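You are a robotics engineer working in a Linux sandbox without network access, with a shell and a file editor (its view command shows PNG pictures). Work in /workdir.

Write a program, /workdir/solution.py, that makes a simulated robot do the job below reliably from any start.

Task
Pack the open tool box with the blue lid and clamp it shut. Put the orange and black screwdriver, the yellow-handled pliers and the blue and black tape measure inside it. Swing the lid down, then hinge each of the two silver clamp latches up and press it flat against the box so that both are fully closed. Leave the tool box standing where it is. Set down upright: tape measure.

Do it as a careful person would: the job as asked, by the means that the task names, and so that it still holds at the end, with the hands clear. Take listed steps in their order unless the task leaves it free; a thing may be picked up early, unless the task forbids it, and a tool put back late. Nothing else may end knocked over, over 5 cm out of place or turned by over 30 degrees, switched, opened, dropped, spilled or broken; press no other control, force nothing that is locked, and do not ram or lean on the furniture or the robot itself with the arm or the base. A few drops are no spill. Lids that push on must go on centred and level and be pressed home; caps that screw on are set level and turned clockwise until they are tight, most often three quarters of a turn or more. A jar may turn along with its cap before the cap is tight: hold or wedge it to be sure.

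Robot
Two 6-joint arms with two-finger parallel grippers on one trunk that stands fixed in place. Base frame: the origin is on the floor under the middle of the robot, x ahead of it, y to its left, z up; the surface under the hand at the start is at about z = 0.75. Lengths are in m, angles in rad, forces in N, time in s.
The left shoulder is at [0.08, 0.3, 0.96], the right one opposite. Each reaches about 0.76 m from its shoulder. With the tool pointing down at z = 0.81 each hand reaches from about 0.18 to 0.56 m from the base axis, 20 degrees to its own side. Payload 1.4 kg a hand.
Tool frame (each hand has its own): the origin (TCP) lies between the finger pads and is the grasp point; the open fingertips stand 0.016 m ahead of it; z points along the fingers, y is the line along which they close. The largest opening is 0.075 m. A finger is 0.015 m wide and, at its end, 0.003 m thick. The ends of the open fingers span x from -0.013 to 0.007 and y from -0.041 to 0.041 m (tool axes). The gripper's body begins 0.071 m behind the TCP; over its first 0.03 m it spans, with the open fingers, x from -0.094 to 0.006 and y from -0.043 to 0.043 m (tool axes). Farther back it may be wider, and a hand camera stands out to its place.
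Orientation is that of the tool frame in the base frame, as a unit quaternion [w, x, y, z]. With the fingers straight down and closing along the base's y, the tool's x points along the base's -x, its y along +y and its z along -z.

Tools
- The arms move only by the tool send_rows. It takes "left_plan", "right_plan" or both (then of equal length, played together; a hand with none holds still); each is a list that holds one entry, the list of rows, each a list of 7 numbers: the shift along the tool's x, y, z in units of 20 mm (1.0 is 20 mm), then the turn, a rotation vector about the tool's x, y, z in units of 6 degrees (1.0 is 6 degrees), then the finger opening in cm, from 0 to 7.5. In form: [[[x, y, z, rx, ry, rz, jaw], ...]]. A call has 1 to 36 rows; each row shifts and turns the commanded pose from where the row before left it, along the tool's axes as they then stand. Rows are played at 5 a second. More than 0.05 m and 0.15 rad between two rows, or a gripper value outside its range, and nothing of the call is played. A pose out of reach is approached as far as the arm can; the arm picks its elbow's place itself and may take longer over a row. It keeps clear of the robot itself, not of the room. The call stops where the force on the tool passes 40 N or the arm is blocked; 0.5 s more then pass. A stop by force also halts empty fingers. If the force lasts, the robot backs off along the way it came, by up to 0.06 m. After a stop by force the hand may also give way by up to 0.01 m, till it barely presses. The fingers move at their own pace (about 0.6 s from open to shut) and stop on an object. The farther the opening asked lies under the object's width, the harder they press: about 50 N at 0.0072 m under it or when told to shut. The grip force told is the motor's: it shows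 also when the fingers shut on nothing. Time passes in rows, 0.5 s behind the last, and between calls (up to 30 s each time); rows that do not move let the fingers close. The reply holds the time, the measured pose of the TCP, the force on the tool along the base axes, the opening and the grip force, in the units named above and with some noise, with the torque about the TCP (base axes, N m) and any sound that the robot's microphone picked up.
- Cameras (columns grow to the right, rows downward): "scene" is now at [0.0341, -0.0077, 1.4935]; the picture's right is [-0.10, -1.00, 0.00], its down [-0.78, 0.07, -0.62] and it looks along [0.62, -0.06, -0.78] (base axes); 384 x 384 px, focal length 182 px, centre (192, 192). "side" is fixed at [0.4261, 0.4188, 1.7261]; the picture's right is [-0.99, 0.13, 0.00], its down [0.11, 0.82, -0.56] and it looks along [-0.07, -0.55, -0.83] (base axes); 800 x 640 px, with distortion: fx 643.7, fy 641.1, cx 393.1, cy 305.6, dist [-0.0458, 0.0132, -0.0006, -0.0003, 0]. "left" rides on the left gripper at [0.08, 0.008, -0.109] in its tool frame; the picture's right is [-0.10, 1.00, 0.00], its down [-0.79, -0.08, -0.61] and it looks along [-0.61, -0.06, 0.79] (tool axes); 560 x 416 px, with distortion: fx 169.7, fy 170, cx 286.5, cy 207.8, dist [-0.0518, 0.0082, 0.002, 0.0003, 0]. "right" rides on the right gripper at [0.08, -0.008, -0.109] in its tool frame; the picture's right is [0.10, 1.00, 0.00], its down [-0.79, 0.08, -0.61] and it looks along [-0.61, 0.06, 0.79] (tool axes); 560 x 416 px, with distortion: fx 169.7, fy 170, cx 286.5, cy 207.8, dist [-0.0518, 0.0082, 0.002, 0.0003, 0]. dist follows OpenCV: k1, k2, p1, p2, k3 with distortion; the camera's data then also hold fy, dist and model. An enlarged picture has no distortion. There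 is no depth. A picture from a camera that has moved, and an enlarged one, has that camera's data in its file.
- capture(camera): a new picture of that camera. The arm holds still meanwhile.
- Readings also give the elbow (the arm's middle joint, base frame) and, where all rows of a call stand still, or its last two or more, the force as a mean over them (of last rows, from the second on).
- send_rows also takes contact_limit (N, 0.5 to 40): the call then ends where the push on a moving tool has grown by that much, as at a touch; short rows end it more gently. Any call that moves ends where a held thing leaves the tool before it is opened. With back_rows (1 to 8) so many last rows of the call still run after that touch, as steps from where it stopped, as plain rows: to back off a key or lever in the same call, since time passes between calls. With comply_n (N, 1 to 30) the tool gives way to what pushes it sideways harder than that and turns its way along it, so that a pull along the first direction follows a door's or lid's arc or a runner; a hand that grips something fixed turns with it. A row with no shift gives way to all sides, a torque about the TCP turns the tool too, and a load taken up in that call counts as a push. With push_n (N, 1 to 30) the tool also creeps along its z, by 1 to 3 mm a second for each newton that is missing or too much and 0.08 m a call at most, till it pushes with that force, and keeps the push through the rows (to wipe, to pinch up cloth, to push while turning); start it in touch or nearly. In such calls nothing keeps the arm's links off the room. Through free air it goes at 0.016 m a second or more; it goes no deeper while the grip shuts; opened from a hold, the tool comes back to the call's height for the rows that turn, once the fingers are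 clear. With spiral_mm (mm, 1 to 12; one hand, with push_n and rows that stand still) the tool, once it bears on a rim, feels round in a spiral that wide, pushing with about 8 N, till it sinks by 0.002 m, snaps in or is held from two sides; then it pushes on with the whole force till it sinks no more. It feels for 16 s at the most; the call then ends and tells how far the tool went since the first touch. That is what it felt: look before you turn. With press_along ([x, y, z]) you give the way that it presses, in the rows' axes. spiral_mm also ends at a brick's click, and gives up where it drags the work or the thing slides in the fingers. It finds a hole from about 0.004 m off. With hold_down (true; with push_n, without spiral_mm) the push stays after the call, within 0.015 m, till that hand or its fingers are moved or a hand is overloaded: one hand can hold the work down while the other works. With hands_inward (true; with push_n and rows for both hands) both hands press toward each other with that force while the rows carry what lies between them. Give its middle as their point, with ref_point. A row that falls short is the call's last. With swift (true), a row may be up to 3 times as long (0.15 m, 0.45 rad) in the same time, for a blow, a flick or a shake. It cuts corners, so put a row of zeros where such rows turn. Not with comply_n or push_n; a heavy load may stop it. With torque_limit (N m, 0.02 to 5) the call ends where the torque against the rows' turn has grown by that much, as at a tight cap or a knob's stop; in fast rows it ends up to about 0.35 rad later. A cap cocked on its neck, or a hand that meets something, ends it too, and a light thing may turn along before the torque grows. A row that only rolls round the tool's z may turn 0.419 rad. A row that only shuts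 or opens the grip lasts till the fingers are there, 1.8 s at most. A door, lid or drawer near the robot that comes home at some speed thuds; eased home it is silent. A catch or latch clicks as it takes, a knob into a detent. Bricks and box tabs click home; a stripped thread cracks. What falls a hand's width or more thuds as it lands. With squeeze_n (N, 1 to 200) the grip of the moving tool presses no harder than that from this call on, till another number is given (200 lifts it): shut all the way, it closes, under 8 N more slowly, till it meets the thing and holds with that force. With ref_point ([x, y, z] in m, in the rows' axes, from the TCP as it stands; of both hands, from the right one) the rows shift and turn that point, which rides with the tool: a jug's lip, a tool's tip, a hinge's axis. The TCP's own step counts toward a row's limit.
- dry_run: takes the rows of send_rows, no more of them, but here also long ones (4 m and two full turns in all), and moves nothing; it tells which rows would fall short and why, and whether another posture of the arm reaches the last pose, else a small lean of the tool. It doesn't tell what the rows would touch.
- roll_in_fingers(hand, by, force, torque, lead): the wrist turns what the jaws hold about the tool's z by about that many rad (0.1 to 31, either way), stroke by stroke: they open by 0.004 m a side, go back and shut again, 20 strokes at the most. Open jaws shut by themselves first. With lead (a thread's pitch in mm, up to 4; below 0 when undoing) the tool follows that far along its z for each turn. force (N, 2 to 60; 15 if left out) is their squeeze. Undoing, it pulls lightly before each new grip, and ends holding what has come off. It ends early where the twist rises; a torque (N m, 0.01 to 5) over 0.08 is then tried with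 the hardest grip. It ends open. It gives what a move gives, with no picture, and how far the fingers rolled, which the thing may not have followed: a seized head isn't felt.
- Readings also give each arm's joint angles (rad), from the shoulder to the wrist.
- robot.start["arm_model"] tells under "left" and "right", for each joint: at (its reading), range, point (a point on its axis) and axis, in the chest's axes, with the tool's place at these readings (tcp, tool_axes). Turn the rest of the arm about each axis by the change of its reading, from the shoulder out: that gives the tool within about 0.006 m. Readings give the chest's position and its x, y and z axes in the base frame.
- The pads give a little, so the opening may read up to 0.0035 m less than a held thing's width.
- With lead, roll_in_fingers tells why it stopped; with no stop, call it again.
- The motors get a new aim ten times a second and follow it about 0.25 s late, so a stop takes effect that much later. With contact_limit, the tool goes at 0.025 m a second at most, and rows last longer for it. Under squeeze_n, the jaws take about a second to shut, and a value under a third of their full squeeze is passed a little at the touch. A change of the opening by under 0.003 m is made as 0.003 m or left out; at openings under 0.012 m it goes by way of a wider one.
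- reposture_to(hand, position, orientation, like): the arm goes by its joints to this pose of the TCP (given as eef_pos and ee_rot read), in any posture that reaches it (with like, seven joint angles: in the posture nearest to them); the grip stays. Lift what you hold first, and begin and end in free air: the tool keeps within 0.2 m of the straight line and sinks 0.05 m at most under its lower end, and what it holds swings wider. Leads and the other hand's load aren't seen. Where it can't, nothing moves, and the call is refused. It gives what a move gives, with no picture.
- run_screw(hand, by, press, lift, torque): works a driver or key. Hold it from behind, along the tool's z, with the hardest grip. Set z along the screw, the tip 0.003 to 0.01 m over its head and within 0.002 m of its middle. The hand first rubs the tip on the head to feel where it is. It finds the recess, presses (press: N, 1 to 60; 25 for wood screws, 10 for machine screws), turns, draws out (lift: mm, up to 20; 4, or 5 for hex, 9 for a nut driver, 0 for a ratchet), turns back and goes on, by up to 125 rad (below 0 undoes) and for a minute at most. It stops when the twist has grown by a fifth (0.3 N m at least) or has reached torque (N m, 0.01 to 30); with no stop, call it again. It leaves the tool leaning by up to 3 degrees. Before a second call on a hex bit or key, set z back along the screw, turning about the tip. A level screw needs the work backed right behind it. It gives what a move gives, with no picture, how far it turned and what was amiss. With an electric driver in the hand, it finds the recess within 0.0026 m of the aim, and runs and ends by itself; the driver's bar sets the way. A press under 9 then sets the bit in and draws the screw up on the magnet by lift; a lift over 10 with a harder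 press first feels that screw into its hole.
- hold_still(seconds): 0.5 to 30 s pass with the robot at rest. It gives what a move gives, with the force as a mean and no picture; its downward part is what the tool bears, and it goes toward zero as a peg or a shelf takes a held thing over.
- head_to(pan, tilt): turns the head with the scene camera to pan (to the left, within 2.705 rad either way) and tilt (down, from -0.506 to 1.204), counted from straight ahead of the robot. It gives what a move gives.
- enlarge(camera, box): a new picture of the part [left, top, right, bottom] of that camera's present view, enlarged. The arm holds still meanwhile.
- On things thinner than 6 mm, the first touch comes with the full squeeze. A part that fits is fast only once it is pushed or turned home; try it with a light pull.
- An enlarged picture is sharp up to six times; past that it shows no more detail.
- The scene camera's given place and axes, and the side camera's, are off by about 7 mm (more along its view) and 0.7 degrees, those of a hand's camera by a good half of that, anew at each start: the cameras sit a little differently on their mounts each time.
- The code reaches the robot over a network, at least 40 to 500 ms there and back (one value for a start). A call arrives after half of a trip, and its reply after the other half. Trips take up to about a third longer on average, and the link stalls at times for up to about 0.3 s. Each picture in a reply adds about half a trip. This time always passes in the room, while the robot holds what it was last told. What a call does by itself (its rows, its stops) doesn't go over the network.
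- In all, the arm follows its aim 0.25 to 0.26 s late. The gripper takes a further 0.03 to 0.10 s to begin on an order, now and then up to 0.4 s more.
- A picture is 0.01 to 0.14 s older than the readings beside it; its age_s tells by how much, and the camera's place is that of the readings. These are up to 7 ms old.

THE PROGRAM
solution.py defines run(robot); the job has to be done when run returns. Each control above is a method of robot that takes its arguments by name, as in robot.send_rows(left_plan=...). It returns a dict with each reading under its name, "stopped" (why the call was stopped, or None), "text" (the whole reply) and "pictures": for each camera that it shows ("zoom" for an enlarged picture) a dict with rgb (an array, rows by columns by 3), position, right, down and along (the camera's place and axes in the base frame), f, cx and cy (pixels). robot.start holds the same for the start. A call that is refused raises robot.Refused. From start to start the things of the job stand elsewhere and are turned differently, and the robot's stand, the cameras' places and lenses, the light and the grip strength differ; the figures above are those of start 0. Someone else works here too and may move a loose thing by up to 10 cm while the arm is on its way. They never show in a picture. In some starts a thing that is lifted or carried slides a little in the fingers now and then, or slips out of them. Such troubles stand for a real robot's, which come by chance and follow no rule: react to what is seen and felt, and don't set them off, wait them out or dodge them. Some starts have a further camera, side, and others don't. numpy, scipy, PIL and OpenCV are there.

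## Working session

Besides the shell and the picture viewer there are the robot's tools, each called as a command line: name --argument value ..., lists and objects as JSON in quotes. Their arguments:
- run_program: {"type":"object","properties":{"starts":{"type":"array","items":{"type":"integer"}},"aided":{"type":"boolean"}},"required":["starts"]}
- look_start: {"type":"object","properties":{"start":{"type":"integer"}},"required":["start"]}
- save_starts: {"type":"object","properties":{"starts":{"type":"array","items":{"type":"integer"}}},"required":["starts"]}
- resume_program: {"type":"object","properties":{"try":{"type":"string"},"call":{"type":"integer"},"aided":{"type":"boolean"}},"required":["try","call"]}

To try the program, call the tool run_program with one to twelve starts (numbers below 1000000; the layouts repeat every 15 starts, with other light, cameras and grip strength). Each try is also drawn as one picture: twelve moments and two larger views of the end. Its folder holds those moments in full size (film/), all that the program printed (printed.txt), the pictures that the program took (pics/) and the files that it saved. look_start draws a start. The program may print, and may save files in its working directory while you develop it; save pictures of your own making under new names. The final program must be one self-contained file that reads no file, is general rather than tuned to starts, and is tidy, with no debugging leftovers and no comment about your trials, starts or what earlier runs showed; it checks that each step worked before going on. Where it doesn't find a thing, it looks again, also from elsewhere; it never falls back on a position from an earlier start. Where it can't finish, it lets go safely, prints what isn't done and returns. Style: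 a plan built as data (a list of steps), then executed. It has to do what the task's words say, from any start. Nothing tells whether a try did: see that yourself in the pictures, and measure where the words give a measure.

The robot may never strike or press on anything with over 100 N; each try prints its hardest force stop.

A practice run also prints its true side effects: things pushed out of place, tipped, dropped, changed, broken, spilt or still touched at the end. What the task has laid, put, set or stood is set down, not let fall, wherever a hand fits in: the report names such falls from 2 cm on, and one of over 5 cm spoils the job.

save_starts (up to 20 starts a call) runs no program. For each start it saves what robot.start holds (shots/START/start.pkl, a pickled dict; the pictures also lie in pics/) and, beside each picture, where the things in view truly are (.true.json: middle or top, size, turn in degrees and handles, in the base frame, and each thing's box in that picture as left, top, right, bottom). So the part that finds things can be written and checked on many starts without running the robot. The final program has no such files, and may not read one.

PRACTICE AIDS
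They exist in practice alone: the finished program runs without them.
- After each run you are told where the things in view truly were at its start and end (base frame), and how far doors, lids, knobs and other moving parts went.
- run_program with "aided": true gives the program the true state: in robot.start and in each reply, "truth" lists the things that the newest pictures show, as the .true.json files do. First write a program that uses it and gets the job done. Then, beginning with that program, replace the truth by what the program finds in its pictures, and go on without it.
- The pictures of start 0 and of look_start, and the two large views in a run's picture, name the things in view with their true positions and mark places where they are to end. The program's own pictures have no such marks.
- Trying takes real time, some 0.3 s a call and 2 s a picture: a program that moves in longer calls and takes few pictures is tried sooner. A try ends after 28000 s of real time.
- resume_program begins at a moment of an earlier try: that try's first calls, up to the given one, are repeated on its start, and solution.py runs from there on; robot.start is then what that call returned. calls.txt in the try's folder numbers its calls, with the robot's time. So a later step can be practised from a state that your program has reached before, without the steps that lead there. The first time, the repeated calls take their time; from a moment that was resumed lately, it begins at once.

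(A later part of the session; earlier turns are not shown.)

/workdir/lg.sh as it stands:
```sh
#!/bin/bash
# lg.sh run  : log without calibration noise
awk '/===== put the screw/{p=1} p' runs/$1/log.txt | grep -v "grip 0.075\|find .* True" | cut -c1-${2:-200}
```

run_program --starts '[0,5,6,7,12]' --aided true

```text
start 0: the program ran to its end; ended at 607 s after 351 calls; force stops 3, the hardest at 40 N; side effects: none; picture: runs/020_start0/film.png
truly, at the start (base frame, m): cross screwdriver middle [0.247, -0.177, 0.765], turned -135.0 degrees; tool box top [0.552, -0.198, 0.754], turned -45.0 degrees; pliers middle [0.524, 0.111, 0.758], turned -135.0 degrees; tape measure middle [0.389, -0.035, 0.783], turned -135.0 degrees; tool box lid middle [0.671, -0.078, 0.965], turned to 105.0 degrees (shut 0.0, open 105.0); left tool box latch middle [0.377, -0.214, 0.832], turned to 90.0 degrees (shut 0.0, open 90.0); right tool box latch middle [0.535, -0.373, 0.832], turned to 90.0 degrees (shut 0.0, open 90.0); tool box middle [0.548, -0.201, 0.811], turned -45.0 degrees; test lamp switch middle [0.428, -0.585, 0.779], turned to 7.0 degrees (shut -7.0, open 7.0); violet test lamp middle [0.46, -0.582, 0.792], turned 97.0 degrees; violet test lamp cord middle [0.18, -0.65, 0.756]
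truly, at the end (base frame, m): cross screwdriver middle [0.63, -0.195, 0.769], turned 124.0 degrees; tool box top [0.55, -0.199, 0.754], turned -45.0 degrees; pliers middle [0.554, -0.228, 0.762], turned -41.0 degrees; tape measure middle [0.442, -0.118, 0.787], turned 160.0 degrees; tool box lid middle [0.548, -0.201, 0.915], turned to -0.0 degrees (shut 0.0, open 105.0); left tool box latch middle [0.39, -0.2, 0.871], turned to 0.0 degrees (shut 0.0, open 90.0); right tool box latch middle [0.548, -0.359, 0.871], turned to 0.0 degrees (shut 0.0, open 90.0); test lamp switch middle [0.428, -0.585, 0.779], turned to 7.0 degrees (shut -7.0, open 7.0); violet test lamp middle [0.46, -0.582, 0.792], turned 97.0 degrees; tool box middle [0.547, -0.202, 0.811], turned -45.0 degrees; tracker power switch middle [0.35, -0.704, 0.8], turned to -7.0 degrees (shut -7.0, open 7.0); violet test lamp cord middle [0.18, -0.65, 0.756]; log key middle [0.315, -0.739, 0.798], slid to -0.0 (shut 0.0, open 0.005); calibration key middle [0.279, -0.774, 0.798], slid to -0.0 (shut 0.0, open 0.005)
truly, parts that move: tool box lid turns from 0 (shut) to 105 (open) degrees: 105 at the start, -0 to 105 on the way, -0 at the end; left tool box latch turns from 0 (shut) to 90 (open) degrees: 90 at the start, -0 to 90 on the way, 0 at the end; right tool box latch turns from 0 (shut) to 90 (open) degrees: 90 at the start, -0 to 90 on the way, 0 at the end; test lamp switch turns from -7 (shut) to 7 (open) degrees: 7 at the start, 7 to 7 on the way, 7 at the end; tracker power switch turns from -7 (shut) to 7 (open) degrees: -7 at the start, -7 to -7 on the way, -7 at the end; log key slides from 0 (shut) to 5 (open) mm: -0 at the start, -0 to -0 on the way, -0 at the end; calibration key slides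 from 0 (shut) to 5 (open) mm: -0 at the start, -0 to -0 on the way, -0 at the end; mailer box lid turns from 0 (shut) to 125 (open) degrees: -0 at the start, -0 to -0 on the way, -0 at the end
While trying to put the screwdriver in the box: the right arm stopped: stopped in row 1 (right hand): the force on the tool passed its limit at 40 N (the readings are from after the stop); the commanded pose is now the measured one.
While trying to put the screwdriver in the box: the right arm stopped: stopped in row 1 (right hand): the force on the tool passed its limit at 40 N (the readings are from after the stop); the commanded pose is now the measured one.
While trying to put the screwdriver in the box: the right arm stopped: stopped in row 1 (right hand): the force on the tool passed its limit at 40 N (the readings are from after the stop); the commanded pose is now the measured one.
While trying to put the screwdriver in the box: the screwdriver is nowhere to be seen.
While trying to put the screwdriver in the box: the screwdriver is not where it was.
The tool box is packed and clamped shut.

start 5: the program ran to its end; ended at 566 s after 294 calls; force stops 0; side effects: none; picture: runs/020_start5/film.png
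truly, at the start (base frame, m): cross screwdriver middle [0.318, -0.106, 0.765], turned -135.0 degrees; tool box top [0.622, -0.127, 0.754], turned -45.0 degrees; pliers middle [0.595, 0.182, 0.758], turned -135.0 degrees; tape measure middle [0.459, 0.036, 0.783], turned -135.0 degrees; tool box lid middle [0.742, -0.008, 0.965], turned to 105.0 degrees (shut 0.0, open 105.0); left tool box latch middle [0.448, -0.144, 0.832], turned to 90.0 degrees (shut 0.0, open 90.0); right tool box latch middle [0.606, -0.302, 0.832], turned to 90.0 degrees (shut 0.0, open 90.0); test lamp switch middle [0.499, -0.515, 0.779], turned to 7.0 degrees (shut -7.0, open 7.0); violet test lamp middle [0.531, -0.511, 0.792], turned 97.0 degrees; tool box middle [0.619, -0.13, 0.811], turned -45.0 degrees; violet test lamp cord middle [0.251, -0.58, 0.756]; tracker power switch middle [0.421, -0.633, 0.8], turned to -7.0 degrees (shut -7.0, open 7.0); log key middle [0.385, -0.668, 0.798], slid to -0.0 (shut 0.0, open 0.005)
truly, at the end (base frame, m): cross screwdriver middle [0.654, -0.089, 0.769], turned 132.0 degrees; tool box top [0.619, -0.128, 0.754], turned -46.0 degrees; pliers middle [0.597, -0.18, 0.762], turned -30.0 degrees; tape measure middle [0.511, -0.065, 0.787], turned -137.0 degrees; tool box lid middle [0.617, -0.13, 0.915], turned to -0.0 degrees (shut 0.0, open 105.0); left tool box latch middle [0.459, -0.128, 0.871], turned to 0.0 degrees (shut 0.0, open 90.0); right tool box latch middle [0.615, -0.288, 0.871], turned to 0.0 degrees (shut 0.0, open 90.0); test lamp switch middle [0.499, -0.515, 0.779], turned to 7.0 degrees (shut -7.0, open 7.0); violet test lamp cord middle [0.251, -0.58, 0.756]; violet test lamp middle [0.531, -0.511, 0.792], turned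 97.0 degrees; tracker power switch middle [0.421, -0.633, 0.8], turned to -7.0 degrees (shut -7.0, open 7.0); log key middle [0.385, -0.668, 0.798], slid to -0.0 (shut 0.0, open 0.005); calibration key middle [0.35, -0.704, 0.798], slid to -0.0 (shut 0.0, open 0.005); record key middle [0.315, -0.739, 0.798], slid to -0.0 (shut 0.0, open 0.005); tool box middle [0.616, -0.132, 0.811], turned -46.0 degrees; violet test lamp plug middle [0.056, -0.707, 0.825], turned 135.0 degrees
truly, parts that move: tool box lid turns from 0 (shut) to 105 (open) degrees: 105 at the start, -0 to 105 on the way, -0 at the end; left tool box latch turns from 0 (shut) to 90 (open) degrees: 90 at the start, -0 to 90 on the way, 0 at the end; right tool box latch turns from 0 (shut) to 90 (open) degrees: 90 at the start, -0 to 90 on the way, 0 at the end; test lamp switch turns from -7 (shut) to 7 (open) degrees: 7 at the start, 7 to 7 on the way, 7 at the end; tracker power switch turns from -7 (shut) to 7 (open) degrees: -7 at the start, -7 to -7 on the way, -7 at the end; log key slides from 0 (shut) to 5 (open) mm: -0 at the start, -0 to -0 on the way, -0 at the end; record key slides from 0 (shut) to 5 (open) mm: -0 at the start, -0 to -0 on the way, -0 at the end; calibration key slides from 0 (shut) to 5 (open) mm: -0 at the start, -0 to -0 on the way, -0 at the end
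The tool box is packed and clamped shut.

start 6: the program ran to its end; ended at 676 s after 350 calls; force stops 0; side effects: none; picture: runs/020_start6/film.png
truly, at the start (base frame, m): cross screwdriver middle [0.212, -0.141, 0.765], turned -135.0 degrees; tool box top [0.516, -0.163, 0.754], turned -45.0 degrees; pliers middle [0.489, 0.146, 0.758], turned -135.0 degrees; tape measure middle [0.353, 0.001, 0.783], turned -135.0 degrees; tool box lid middle [0.636, -0.043, 0.965], turned to 105.0 degrees (shut 0.0, open 105.0); left tool box latch middle [0.341, -0.179, 0.832], turned to 90.0 degrees (shut 0.0, open 90.0); right tool box latch middle [0.5, -0.337, 0.832], turned to 90.0 degrees (shut 0.0, open 90.0); tool box middle [0.513, -0.166, 0.811], turned -45.0 degrees; violet test lamp middle [0.425, -0.546, 0.792], turned 97.0 degrees; test lamp switch middle [0.393, -0.55, 0.779], turned to 7.0 degrees (shut -7.0, open 7.0); tracker power switch middle [0.315, -0.668, 0.8], turned to -7.0 degrees (shut -7.0, open 7.0); violet test lamp cord middle [0.145, -0.615, 0.756]; log key middle [0.279, -0.704, 0.798], slid to -0.0 (shut 0.0, open 0.005)
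truly, at the end (base frame, m): cross screwdriver middle [0.602, -0.171, 0.769], turned 122.0 degrees; tool box top [0.529, -0.167, 0.754], turned -46.0 degrees; pliers middle [0.544, -0.183, 0.762], turned 120.0 degrees; tape measure middle [0.43, -0.077, 0.787], turned 138.0 degrees; tool box lid middle [0.527, -0.169, 0.915], turned to -0.0 degrees (shut 0.0, open 105.0); left tool box latch middle [0.369, -0.167, 0.871], turned to 0.0 degrees (shut 0.0, open 90.0); right tool box latch middle [0.525, -0.327, 0.871], turned to 0.0 degrees (shut 0.0, open 90.0); test lamp switch middle [0.393, -0.55, 0.779], turned to 7.0 degrees (shut -7.0, open 7.0); violet test lamp middle [0.424, -0.546, 0.792], turned 97.0 degrees; tracker power switch middle [0.315, -0.668, 0.8], turned to -7.0 degrees (shut -7.0, open 7.0); tool box middle [0.526, -0.17, 0.811], turned -46.0 degrees; log key middle [0.279, -0.704, 0.798], slid to -0.0 (shut 0.0, open 0.005); violet test lamp cord middle [0.145, -0.615, 0.756]; calibration key middle [0.244, -0.739, 0.798], slid to -0.0 (shut 0.0, open 0.005); record key middle [0.209, -0.774, 0.798], slid to -0.0 (shut 0.0, open 0.005)
truly, parts that move: tool box lid turns from 0 (shut) to 105 (open) degrees: 105 at the start, -0 to 105 on the way, -0 at the end; left tool box latch turns from 0 (shut) to 90 (open) degrees: 90 at the start, -0 to 90 on the way, 0 at the end; right tool box latch turns from 0 (shut) to 90 (open) degrees: 90 at the start, -0 to 90 on the way, 0 at the end; test lamp switch turns from -7 (shut) to 7 (open) degrees: 7 at the start, 7 to 7 on the way, 7 at the end; tracker power switch turns from -7 (shut) to 7 (open) degrees: -7 at the start, -7 to -7 on the way, -7 at the end; log key slides from 0 (shut) to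 5 (open) mm: -0 at the start, -0 to -0 on the way, -0 at the end; calibration key slides from 0 (shut) to 5 (open) mm: -0 at the start, -0 to -0 on the way, -0 at the end; mailer box lid turns from 0 (shut) to 125 (open) degrees: -0 at the start, -0 to -0 on the way, -0 at the end
The tool box is packed and clamped shut.

start 7: the program ran to its end; ended at 356 s after 151 calls; force stops 0; side effects: pliers is still touched; pliers/arm is still touched; picture: runs/020_start7/film.png
truly, at the start (base frame, m): cross screwdriver middle [0.283, -0.071, 0.765], turned -135.0 degrees; tool box top [0.587, -0.092, 0.754], turned -45.0 degrees; pliers middle [0.56, 0.217, 0.758], turned -135.0 degrees; tape measure middle [0.424, 0.071, 0.783], turned -135.0 degrees; tool box lid middle [0.706, 0.028, 0.965], turned to 105.0 degrees (shut 0.0, open 105.0); left tool box latch middle [0.412, -0.108, 0.832], turned to 90.0 degrees (shut 0.0, open 90.0); right tool box latch middle [0.571, -0.267, 0.832], turned to 90.0 degrees (shut 0.0, open 90.0); test lamp switch middle [0.464, -0.479, 0.779], turned to 7.0 degrees (shut -7.0, open 7.0); violet test lamp middle [0.495, -0.475, 0.792], turned 97.0 degrees; tool box middle [0.584, -0.095, 0.811], turned -45.0 degrees; tracker power switch middle [0.386, -0.598, 0.8], turned to -7.0 degrees (shut -7.0, open 7.0); violet test lamp cord middle [0.216, -0.544, 0.756]; record key middle [0.279, -0.704, 0.798], slid to -0.0 (shut 0.0, open 0.005)
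truly, at the end (base frame, m): cross screwdriver middle [0.668, -0.093, 0.769], turned 132.0 degrees; tool box top [0.587, -0.092, 0.754], turned -45.0 degrees; pliers middle [0.354, -0.41, 0.987], turned 9.0 degrees; tape measure middle [0.424, 0.071, 0.783], turned -135.0 degrees; tool box lid middle [0.706, 0.028, 0.965], turned to 105.0 degrees (shut 0.0, open 105.0); left tool box latch middle [0.412, -0.108, 0.832], turned to 90.0 degrees (shut 0.0, open 90.0); right tool box latch middle [0.571, -0.267, 0.832], turned to 90.0 degrees (shut 0.0, open 90.0); test lamp switch middle [0.464, -0.479, 0.779], turned to 7.0 degrees (shut -7.0, open 7.0); violet test lamp middle [0.495, -0.475, 0.792], turned 97.0 degrees; tracker power switch middle [0.386, -0.598, 0.8], turned to -7.0 degrees (shut -7.0, open 7.0); log key middle [0.35, -0.633, 0.798], slid to -0.0 (shut 0.0, open 0.005); violet test lamp cord middle [0.216, -0.544, 0.756]; calibration key middle [0.315, -0.668, 0.798], slid to -0.0 (shut 0.0, open 0.005); record key middle [0.279, -0.704, 0.798], slid to -0.0 (shut 0.0, open 0.005); tool box middle [0.584, -0.095, 0.811], turned -45.0 degrees; blue marker box middle [0.598, -0.697, 0.784], turned -147.0 degrees
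truly, parts that move: tool box lid turns from 0 (shut) to 105 (open) degrees: 105 at the start, 105 to 105 on the way, 105 at the end; left tool box latch turns from 0 (shut) to 90 (open) degrees: 90 at the start, 90 to 90 on the way, 90 at the end; right tool box latch turns from 0 (shut) to 90 (open) degrees: 90 at the start, 90 to 90 on the way, 90 at the end; test lamp switch turns from -7 (shut) to 7 (open) degrees: 7 at the start, 7 to 7 on the way, 7 at the end; tracker power switch turns from -7 (shut) to 7 (open) degrees: -7 at the start, -7 to -7 on the way, -7 at the end; record key slides from 0 (shut) to 5 (open) mm: -0 at the start, -0 to -0 on the way, -0 at the end; calibration key slides from 0 (shut) to 5 (open) mm: -0 at the start, -0 to -0 on the way, -0 at the end; mailer box lid turns from 0 (shut) to 125 (open) degrees: -0 at the start, -0 to -0 on the way, -0 at the end
While trying to put the pliers in the box: the fingers missed the pliers.
While trying to put the pliers in the box: the pliers is not where it was.
While trying to put the pliers in the box: the pliers is not where it was.
While trying to put the pliers in the box: the pliers is nowhere to be seen.
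While trying to put the pliers in the box: the pliers is not where it was.
Not done: put the pliers in the box; put the tape measure in the box; swing the lid down; hinge the left latch up; press the left latch flat; hinge the right latch up; press the right latch flat.

start 12: the program ran to its end; ended at 541 s after 276 calls; force stops 0; side effects: tool box was pushed out of place; picture: runs/020_start12/film.png
truly, at the start (base frame, m): cross screwdriver middle [0.318, -0.035, 0.765], turned -135.0 degrees; tool box top [0.622, -0.057, 0.754], turned -45.0 degrees; pliers middle [0.595, 0.252, 0.758], turned -135.0 degrees; tape measure middle [0.459, 0.107, 0.783], turned -135.0 degrees; tool box lid middle [0.742, 0.063, 0.965], turned to 105.0 degrees (shut 0.0, open 105.0); left tool box latch middle [0.448, -0.073, 0.832], turned to 90.0 degrees (shut 0.0, open 90.0); right tool box latch middle [0.606, -0.231, 0.832], turned to 90.0 degrees (shut 0.0, open 90.0); test lamp switch middle [0.499, -0.444, 0.779], turned to 7.0 degrees (shut -7.0, open 7.0); violet test lamp middle [0.531, -0.44, 0.792], turned 97.0 degrees; tracker power switch middle [0.421, -0.562, 0.8], turned to -7.0 degrees (shut -7.0, open 7.0); violet test lamp cord middle [0.251, -0.509, 0.756]; log key middle [0.385, -0.598, 0.798], slid to -0.0 (shut 0.0, open 0.005); tool box middle [0.619, -0.06, 0.811], turned -45.0 degrees; record key middle [0.315, -0.668, 0.798], slid to -0.0 (shut 0.0, open 0.005); blue marker box middle [0.633, -0.661, 0.784], turned -147.0 degrees
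truly, at the end (base frame, m): cross screwdriver middle [0.812, -0.049, 0.769], turned -54.0 degrees; tool box top [0.779, -0.078, 0.754], turned -36.0 degrees; pliers middle [0.287, -0.061, 0.758], turned 113.0 degrees; tape measure middle [0.459, 0.107, 0.783], turned -135.0 degrees; tool box lid middle [0.878, 0.059, 0.965], turned to 105.0 degrees (shut 0.0, open 105.0); left tool box latch middle [0.609, -0.121, 0.832], turned to 90.0 degrees (shut 0.0, open 90.0); right tool box latch middle [0.79, -0.253, 0.832], turned to 90.0 degrees (shut 0.0, open 90.0); test lamp switch middle [0.499, -0.444, 0.779], turned to 7.0 degrees (shut -7.0, open 7.0); tracker power switch middle [0.421, -0.562, 0.8], turned to -7.0 degrees (shut -7.0, open 7.0); violet test lamp cord middle [0.251, -0.509, 0.756]; log key middle [0.385, -0.598, 0.798], slid to -0.0 (shut 0.0, open 0.005); violet test lamp middle [0.531, -0.44, 0.792], turned 97.0 degrees; calibration key middle [0.35, -0.633, 0.798], slid to -0.0 (shut 0.0, open 0.005); record key middle [0.315, -0.668, 0.798], slid to -0.0 (shut 0.0, open 0.005); violet test lamp plug middle [0.056, -0.636, 0.825], turned 135.0 degrees; marker tracker cord middle [0.195, -0.697, 0.762]
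truly, parts that move: tool box lid turns from 0 (shut) to 105 (open) degrees: 105 at the start, 105 to 105 on the way, 105 at the end; left tool box latch turns from 0 (shut) to 90 (open) degrees: 90 at the start, 90 to 90 on the way, 90 at the end; right tool box latch turns from 0 (shut) to 90 (open) degrees: 90 at the start, 90 to 90 on the way, 90 at the end; test lamp switch turns from -7 (shut) to 7 (open) degrees: 7 at the start, 7 to 7 on the way, 7 at the end; tracker power switch turns from -7 (shut) to 7 (open) degrees: -7 at the start, -7 to -7 on the way, -7 at the end; log key slides from 0 (shut) to 5 (open) mm: -0 at the start, -0 to -0 on the way, -0 at the end; record key slides from 0 (shut) to 5 (open) mm: -0 at the start, -0 to -0 on the way, -0 at the end; calibration key slides from 0 (shut) to 5 (open) mm: -0 at the start, -0 to -0 on the way, -0 at the end
While trying to put the screwdriver in the box: the screwdriver is not where it was.
While trying to put the pliers in the box: the fingers missed the pliers.
While trying to put the pliers in the box: the right arm stopped: stopped in row 2 (right hand): the arm was blocked; the commanded pose is now the measured one.
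While trying to put the pliers in the box: the tool box does not show clearly.
While trying to put the pliers in the box: the right arm stopped: stopped in row 2 (right hand): the arm was blocked; the commanded pose is now the measured one.
While trying to put the pliers in the box: the tool box does not show clearly.
While trying to put the pliers in the box: the right arm stopped: stopped in row 2 (right hand): the arm was blocked; the commanded pose is now the measured one.
While trying to put the pliers in the box: the tool box does not show clearly.
While trying to put the pliers in the box: the pliers is not where it was.
While trying to put the pliers in the box: the tool box does not show clearly.
Not done: put the pliers in the box; put the tape measure in the box; swing the lid down; hinge the left latch up; press the left latch flat; hinge the right latch up; press the right latch flat.
```

```bash
cd /workdir; for s in 7 12; do echo "--- $s"; ./lg.sh 020_start$s 190 | awk '/===== put the pliers/{p=1} p' | head -34; done; echo --- 0;  ./lg.sh 020_start0 170 | head -40
```

```text
--- 7
[81 187s] ===== put the pliers in the box
[81 187s] PLAN pliers grip 1 left rating 1.13 z [-0.06  0.12 -0.99] y [ 0.11 -0.99 -0.12] rest [-257 -194    0] y127
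[83 199s] 027_sight.pkl left sup 0.97 n 29 err [ 2.6 -0.9  3.2] [0.  0.  0.1] 
[88 204s] 028_sight.pkl left sup 1.00 n 30 err [ 2.4 -0.9  3.2] [0.  0.1 0.1] 
[97 212s]   lowered mm [0.  0.5 0.5] deg [-0.2  0.1 -0.5] aim-read [ -2.   0. -15.]
[98 215s]   grip 0 12 -> 0.0143
[99 216s]   grip 0 200 -> 0.0138
[102 225s] 029_sight.pkl left sup 0.17 n 35 err [0. 0. 0.] [0. 0. 0.] INHAND off [ -5. -18.  -3.] tilt 7 vs 2 yaw 80 vs 81
[104 227s] 030_sight.pkl left sup 0.32 n 37 err [0. 0. 0.] [0. 0. 0.] INHAND off [ -6. -17.  -4.] tilt 7 vs 1 yaw 81 vs 82
[113 235s]   lowered mm [-2.3  1.5 10.2] deg [ 0.2  0.5 -0.2] aim-read [ 1.  1. -5.]
[114 237s]   grip 0.028 200 -> 0.0275
[118 247s] 031_scene.pkl box [ 0.582 -0.085] -45.1 lid 105 
      TRUE box [ 0.587 -0.092] -45 | 105.0 | 90.0 | 90.0 | cros [58 57 19] y177 t22 | plie [-251 -184    8] y125 t1 | tape [-231    0   33] y-90 t1
[118 247s] PLAN pliers grip 0 right rating 1.10 z [-0.23 -0.   -0.97] y [ 0.05  1.   -0.02] rest [  9 -10   4] y168
[120 257s] 032_sight.pkl right sup 0.59 n 44 err [0.9 1.6 1.3] [-0.1 -0.   0.1] 
[122 258s] 033_sight.pkl right sup 0.53 n 51 err [1.2 1.1 1.2] [-0.1 -0.   0.1] 
[128 264s]   lowered mm [ 0.1 -0.  18.4] deg [0.  0.3 0.2] aim-read [ -3.  -2. -22.]
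[129 270s]   grip 0 12 -> 0.0000
[130 271s]   grip 0 200 -> 0.0000
[131 280s]   grip 0.07 200 -> 0.0185
>> While trying to put the pliers in the box: the fingers missed the pliers.
[135 296s] 034_scene.pkl box [ 0.582 -0.085] -45.1 lid 105 
      TRUE box [ 0.587 -0.092] -45 | 105.0 | 90.0 | 90.0 | cros [58 57 19] y177 t22 | plie [  60 -388  232] y55 t29 | tape [-231    0   33] y-90 t1
[135 296s] PLAN pliers grip 0 right rating 1.18 z [ 0.67  0.03 -0.74] y [-0.04  1.   -0.01] rest [ 23 -12   4] y7
[137 304s] 035_sight.pkl right sup 0.90 n 59 err [-0.9  1.3  0.5] [ 0.2 -0.1  0.1] 
>> While trying to put the pliers in the box: the pliers is not where it was.
[140 315s] 036_scene.pkl box [ 0.582 -0.085] -45.1 lid 105 
      TRUE box [ 0.587 -0.092] -45 | 105.0 | 90.0 | 90.0 | cros [58 57 19] y177 t22 | plie [  61 -390  236] y56 t11 | tape [-231    0   33] y-90 t1
[140 315s] PLAN pliers grip 0 right rating 1.03 z [-0.68  0.01 -0.73] y [ 0.01 -1.   -0.02] rest [11 -8  4] y177
[142 323s] 037_sight.pkl right sup 0.81 n 53 err [-0.4  2.4  1. ] [0.2 0.  0. ] 
>> While trying to put the pliers in the box: the pliers is not where it was.
[145 335s] 038_scene.pkl box [ 0.582 -0.085] -45.1 lid 105 
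      TRUE box [ 0.587 -0.092] -45 | 105.0 | 90.0 | 90.0 | cros [58 57 19] y177 t22 | plie [  61 -390  236] y55 t8 | tape [-231    0   33] y-90 t1
[145 335s]   find pliers False None
--- 12
[93 227s] ===== put the pliers in the box
[93 227s] PLAN pliers grip 1 left rating 0.87 z [-0.21  0.15 -0.97] y [ 0.11 -0.98 -0.18] rest [-246 -244    0] y164
[95 239s] 030_sight.pkl left sup 0.96 n 28 err [ 1.8 -1.3  2.9] [ 0.2 -0.   0. ] 
[99 243s] 031_sight.pkl left sup 0.96 n 26 err [ 0.7 -1.6  2.3] [0.  0.1 0. ] 
[107 252s]   lowered mm [0.4 0.3 1.9] deg [ 0.1 -0.1 -0.6] aim-read [ -3.  -1. -11.]
[108 254s]   grip 0 12 -> 0.0154
[109 256s]   grip 0 200 -> 0.0146
[112 265s] 032_sight.pkl left sup 0.68 n 25 err [ 2.1  2.3 -1.3] [ 0.1  0.1 -0.1] INHAND off [ -3. -13.  -3.] tilt 6 vs 4 yaw 118 vs 118
[116 268s] 033_sight.pkl left sup 0.67 n 30 err [ 0.4  0.8 -2.2] [ 0.1  0.1 -0.3] INHAND off [ -2. -12.  -2.] tilt 7 vs 5 yaw 119 vs 119
[127 279s]   lowered mm [-2.5 -0.7  4.2] deg [-0.3  0.9 -0.4] aim-read [  5.  -0. -11.]
[128 280s]   grip 0.028 200 -> 0.0277
[132 291s] 034_scene.pkl box [ 0.621 -0.062] -45.0 lid 105 
      TRUE box [ 0.622 -0.056] -45 | 105.0 | 90.0 | 90.0 | cros [11 43 19] y-18 t0 | plie [-236 -237    8] y163 t1 | tape [-231    0   33] y-90 t1
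[132 291s] PLAN pliers grip 2 right rating 0.84 z [ 0.52  0.18 -0.84] y [-0.16 -0.94 -0.3 ] rest [ 18 -26   4] y-3
[134 301s] 035_sight.pkl right sup 0.42 n 24 err [0. 0. 0.] [0. 0. 0.] 
[136 302s] 036_sight.pkl right sup 0.62 n 16 err [-0.4  1.  -1.1] [ 0.  -0.   0.1] 
[145 311s]   lowered mm [-0.3  0.4  4.8] deg [ 1.1  0.9 -0.3] aim-read [  1.  -0. -11.]
[146 315s]   grip 0 12 -> 0.0000
[147 316s]   grip 0 200 -> 0.0000
[148 318s]   grip 0.028 200 -> 0.0277
>> While trying to put the pliers in the box: the fingers missed the pliers.
[152 328s] 037_scene.pkl box [ 0.621 -0.062] -45.0 lid 105 
      TRUE box [ 0.622 -0.056] -45 | 105.0 | 90.0 | 90.0 | cros [11 43 19] y-18 t0 | plie [-236 -237    8] y162 t1 | tape [-231    0   33] y-90 t1
[152 328s] PLAN pliers grip 2 right rating 0.82 z [ 0.33  0.25 -0.91] y [-0.03 -0.96 -0.28] rest [  8 -23   4] y-1
[154 338s] 038_sight.pkl right sup 0.79 n 48 err [ 3.4 -0.9 -2.5] [-0.1 -0.  -0.2] 
[156 339s] 039_sight.pkl right sup 0.69 n 45 err [ 3.2 -1.1 -2.8] [-0.1 -0.  -0.1] 
[165 348s]   lowered mm [-0.4 -1.2  1.4] deg [-1.6 -1.  -0.1] aim-read [ -1.  -0. -11.]
[166 351s]   grip 0 12 -> 0.0137
[167 353s]   grip 0 200 -> 0.0132
[170 360s] 040_sight.pkl right sup 0.76 n 90 err [-0.6  1.6 -2. ] [-0.  -0.1  0.1] INHAND off [-75.  17.   1.] tilt 7 vs 7 yaw 128 vs -46
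[174 367s] TEXT stopped in row 2 (right hand): the arm was blocked; the commanded pose is now the measured one
[176 372s] 041_sight.pkl right sup 0.05 n 60 err [0. 0. 0.] [0. 0. 0.] INHAND off [-72.  22.   2.] tilt 24 vs 2 yaw 121 vs -51
[179 374s] 042_sight.pkl right sup 0.03 n 61 err [0. 0. 0.] [0. 0. 0.] INHAND off [-72.  22.   1.] tilt 22 vs 0 yaw 121 vs -51
[188 383s]   lowered mm [ 0.2 -0.7  5.2] deg [-0.9 -1.1  0.3] aim-read [  9.   6. -11.]
--- 0
[47 128s] ===== put the screwdriver in the box
[47 128s] PLAN screwdriver grip 0 right rating 1.19 z [-0.64 -0.33 -0.7 ] y [ 0.3  -0.94  0.17] rest [108  29   4] y171
[49 136s] 022_sight.pkl right sup 0.76 n 92 err [ 1.5 -1.1 -1.9] [-0.1 -0.1 -0. ] 
[53 140s] 023_sight.pkl right sup 0.58 n 60 err [ 1.9  0.1 -4.1] [ 0.1 -0.2  0. ] 
[58 145s] TEXT stopped in row 1 (right hand): the force on the tool passed its limit at 40 N (the readings are from after the stop); the commanded pose is now the measure
>> While trying to put the screwdriver in the box: the right arm stopped: stopped in row 1 (right hand): the force on the tool passed its limit at 40 N (the readings are 
[61 153s] 024_scene.pkl box [ 0.556 -0.183] -44.2 lid 105 
      TRUE box [ 0.552 -0.198] -45 | 105.0 | 90.0 | 90.0 | cros [-231 -201   15] y-90 t0 | plie [-238  199    8] y-90 t1 | tape [-231    0   33] y-90 t1
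[61 153s] PLAN screwdriver grip 0 right rating 1.23 z [-0.62 -0.33 -0.72] y [ 0.29 -0.94  0.17] rest [105  41   4] y178
[63 159s] 025_sight.pkl right sup 0.80 n 95 err [ 1.6 -1.6 -1.5] [-0. -0. -0.] 
[67 163s] 026_sight.pkl right sup 0.56 n 55 err [ 1.3  1.  -4.1] [ 0.  -0.2  0. ] 
[76 172s]   lowered mm [0.5 0.2 2.4] deg [ 1.6 -0.  -0.8] aim-read [ -2.   1. -10.]
[77 173s] TEXT stopped in row 1 (right hand): the force on the tool passed its limit at 40 N (the readings are from after the stop); the commanded pose is now the measure
>> While trying to put the screwdriver in the box: the right arm stopped: stopped in row 1 (right hand): the force on the tool passed its limit at 40 N (the readings are 
[78 175s]   grip 0 200 -> 0.0319
[83 179s]   lowered mm [ 5.1  8.  -3. ] deg [ 5.7 -1.   0. ] aim-read [ -5.  -8. -17.]
[84 180s] TEXT stopped in row 1 (right hand): the force on the tool passed its limit at 40 N (the readings are from after the stop); the commanded pose is now the measure
>> While trying to put the screwdriver in the box: the right arm stopped: stopped in row 1 (right hand): the force on the tool passed its limit at 40 N (the readings are 
>> While trying to put the screwdriver in the box: the screwdriver is nowhere to be seen.
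[87 188s] 027_scene.pkl box [ 0.556 -0.184] -44.1 lid 105 
      TRUE box [ 0.552 -0.198] -45 | 105.0 | 90.0 | 90.0 | cros [-220 -187   15] y-76 t0 | plie [-238  199    8] y-90 t1 | tape [-231    0   33] y-90 t1
[87 188s] PLAN screwdriver grip 0 right rating 1.15 z [-0.63 -0.11 -0.77] y [ 0.11 -0.99  0.05] rest [101  47   4] y-175
[89 194s] 028_sight.pkl right sup 0.76 n 78 err [ 2.6 -0.5 -2.9] [-0.1  0.   0. ] 
[92 197s] 029_sight.pkl right sup 0.57 n 56 err [ 2.2 -1.2 -3.5] [ 0.  -0.2  0. ] 
>> While trying to put the screwdriver in the box: the screwdriver is not where it was.
[95 204s] 030_scene.pkl box [ 0.556 -0.184] -44.1 lid 105 
      TRUE box [ 0.552 -0.198] -45 | 105.0 | 90.0 | 90.0 | cros [-293 -157   15] y-76 t0 | plie [-238  199    8] y-90 t1 | tape [-231    0   33] y-90 t1
[95 204s] PLAN screwdriver grip 0 right rating 1.35 z [-0.32 -0.14 -0.94] y [ 0.2  -0.98  0.07] rest [100  35   4] y169
[97 212s] 031_sight.pkl right sup 0.70 n 44 err [ 0.7  1.9 -3.5] [-0.1  0.1  0.1] 
[101 215s] 032_sight.pkl right sup 0.64 n 39 err [ 2.9 -1.  -3.1] [-0.1  0.2 -0. ] 
[110 224s]   lowered mm [1.2 0.2 2. ] deg [ 0.1 -0.1  0.2] aim-read [-4. -0. -5.]
[111 227s]   grip 0 12 -> 0.0349
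[112 228s]   grip 0 200 -> 0.0342
[115 237s] 033_sight.pkl right sup 0.87 n 47 err [ 1.8  2.3 -0.8] [ 0.2 -0.1 -0. ] INHAND off [-12.   9.   5.] tilt 9 vs 15 yaw 120 vs 126
[119 240s] 034_sight.pkl right sup 0.00 n 0 err [0. 0. 0.] [0. 0. 0.] INHAND off [-12.   6.   4.] tilt 10 vs 16 yaw 120 vs 125
[129 249s]   lowered mm [ 1.2 -0.1  5.2] deg [ 0.  -0.3 -0. ] aim-read [ -4.   6. -10.]
[130 251s]   grip 0.049 200 -> 0.0493
[134 260s] 035_scene.pkl box [ 0.556 -0.183] -44.2 lid 105 
      TRUE box [ 0.552 -0.198] -45 | 105.0 | 90.0 | 90.0 | cros [53 59 19] y169 t22 | plie [-238  199    8] y-90 t1 | tape [-231    0   33] y-90 t1
[134 260s] ===== put the pliers in the box
```

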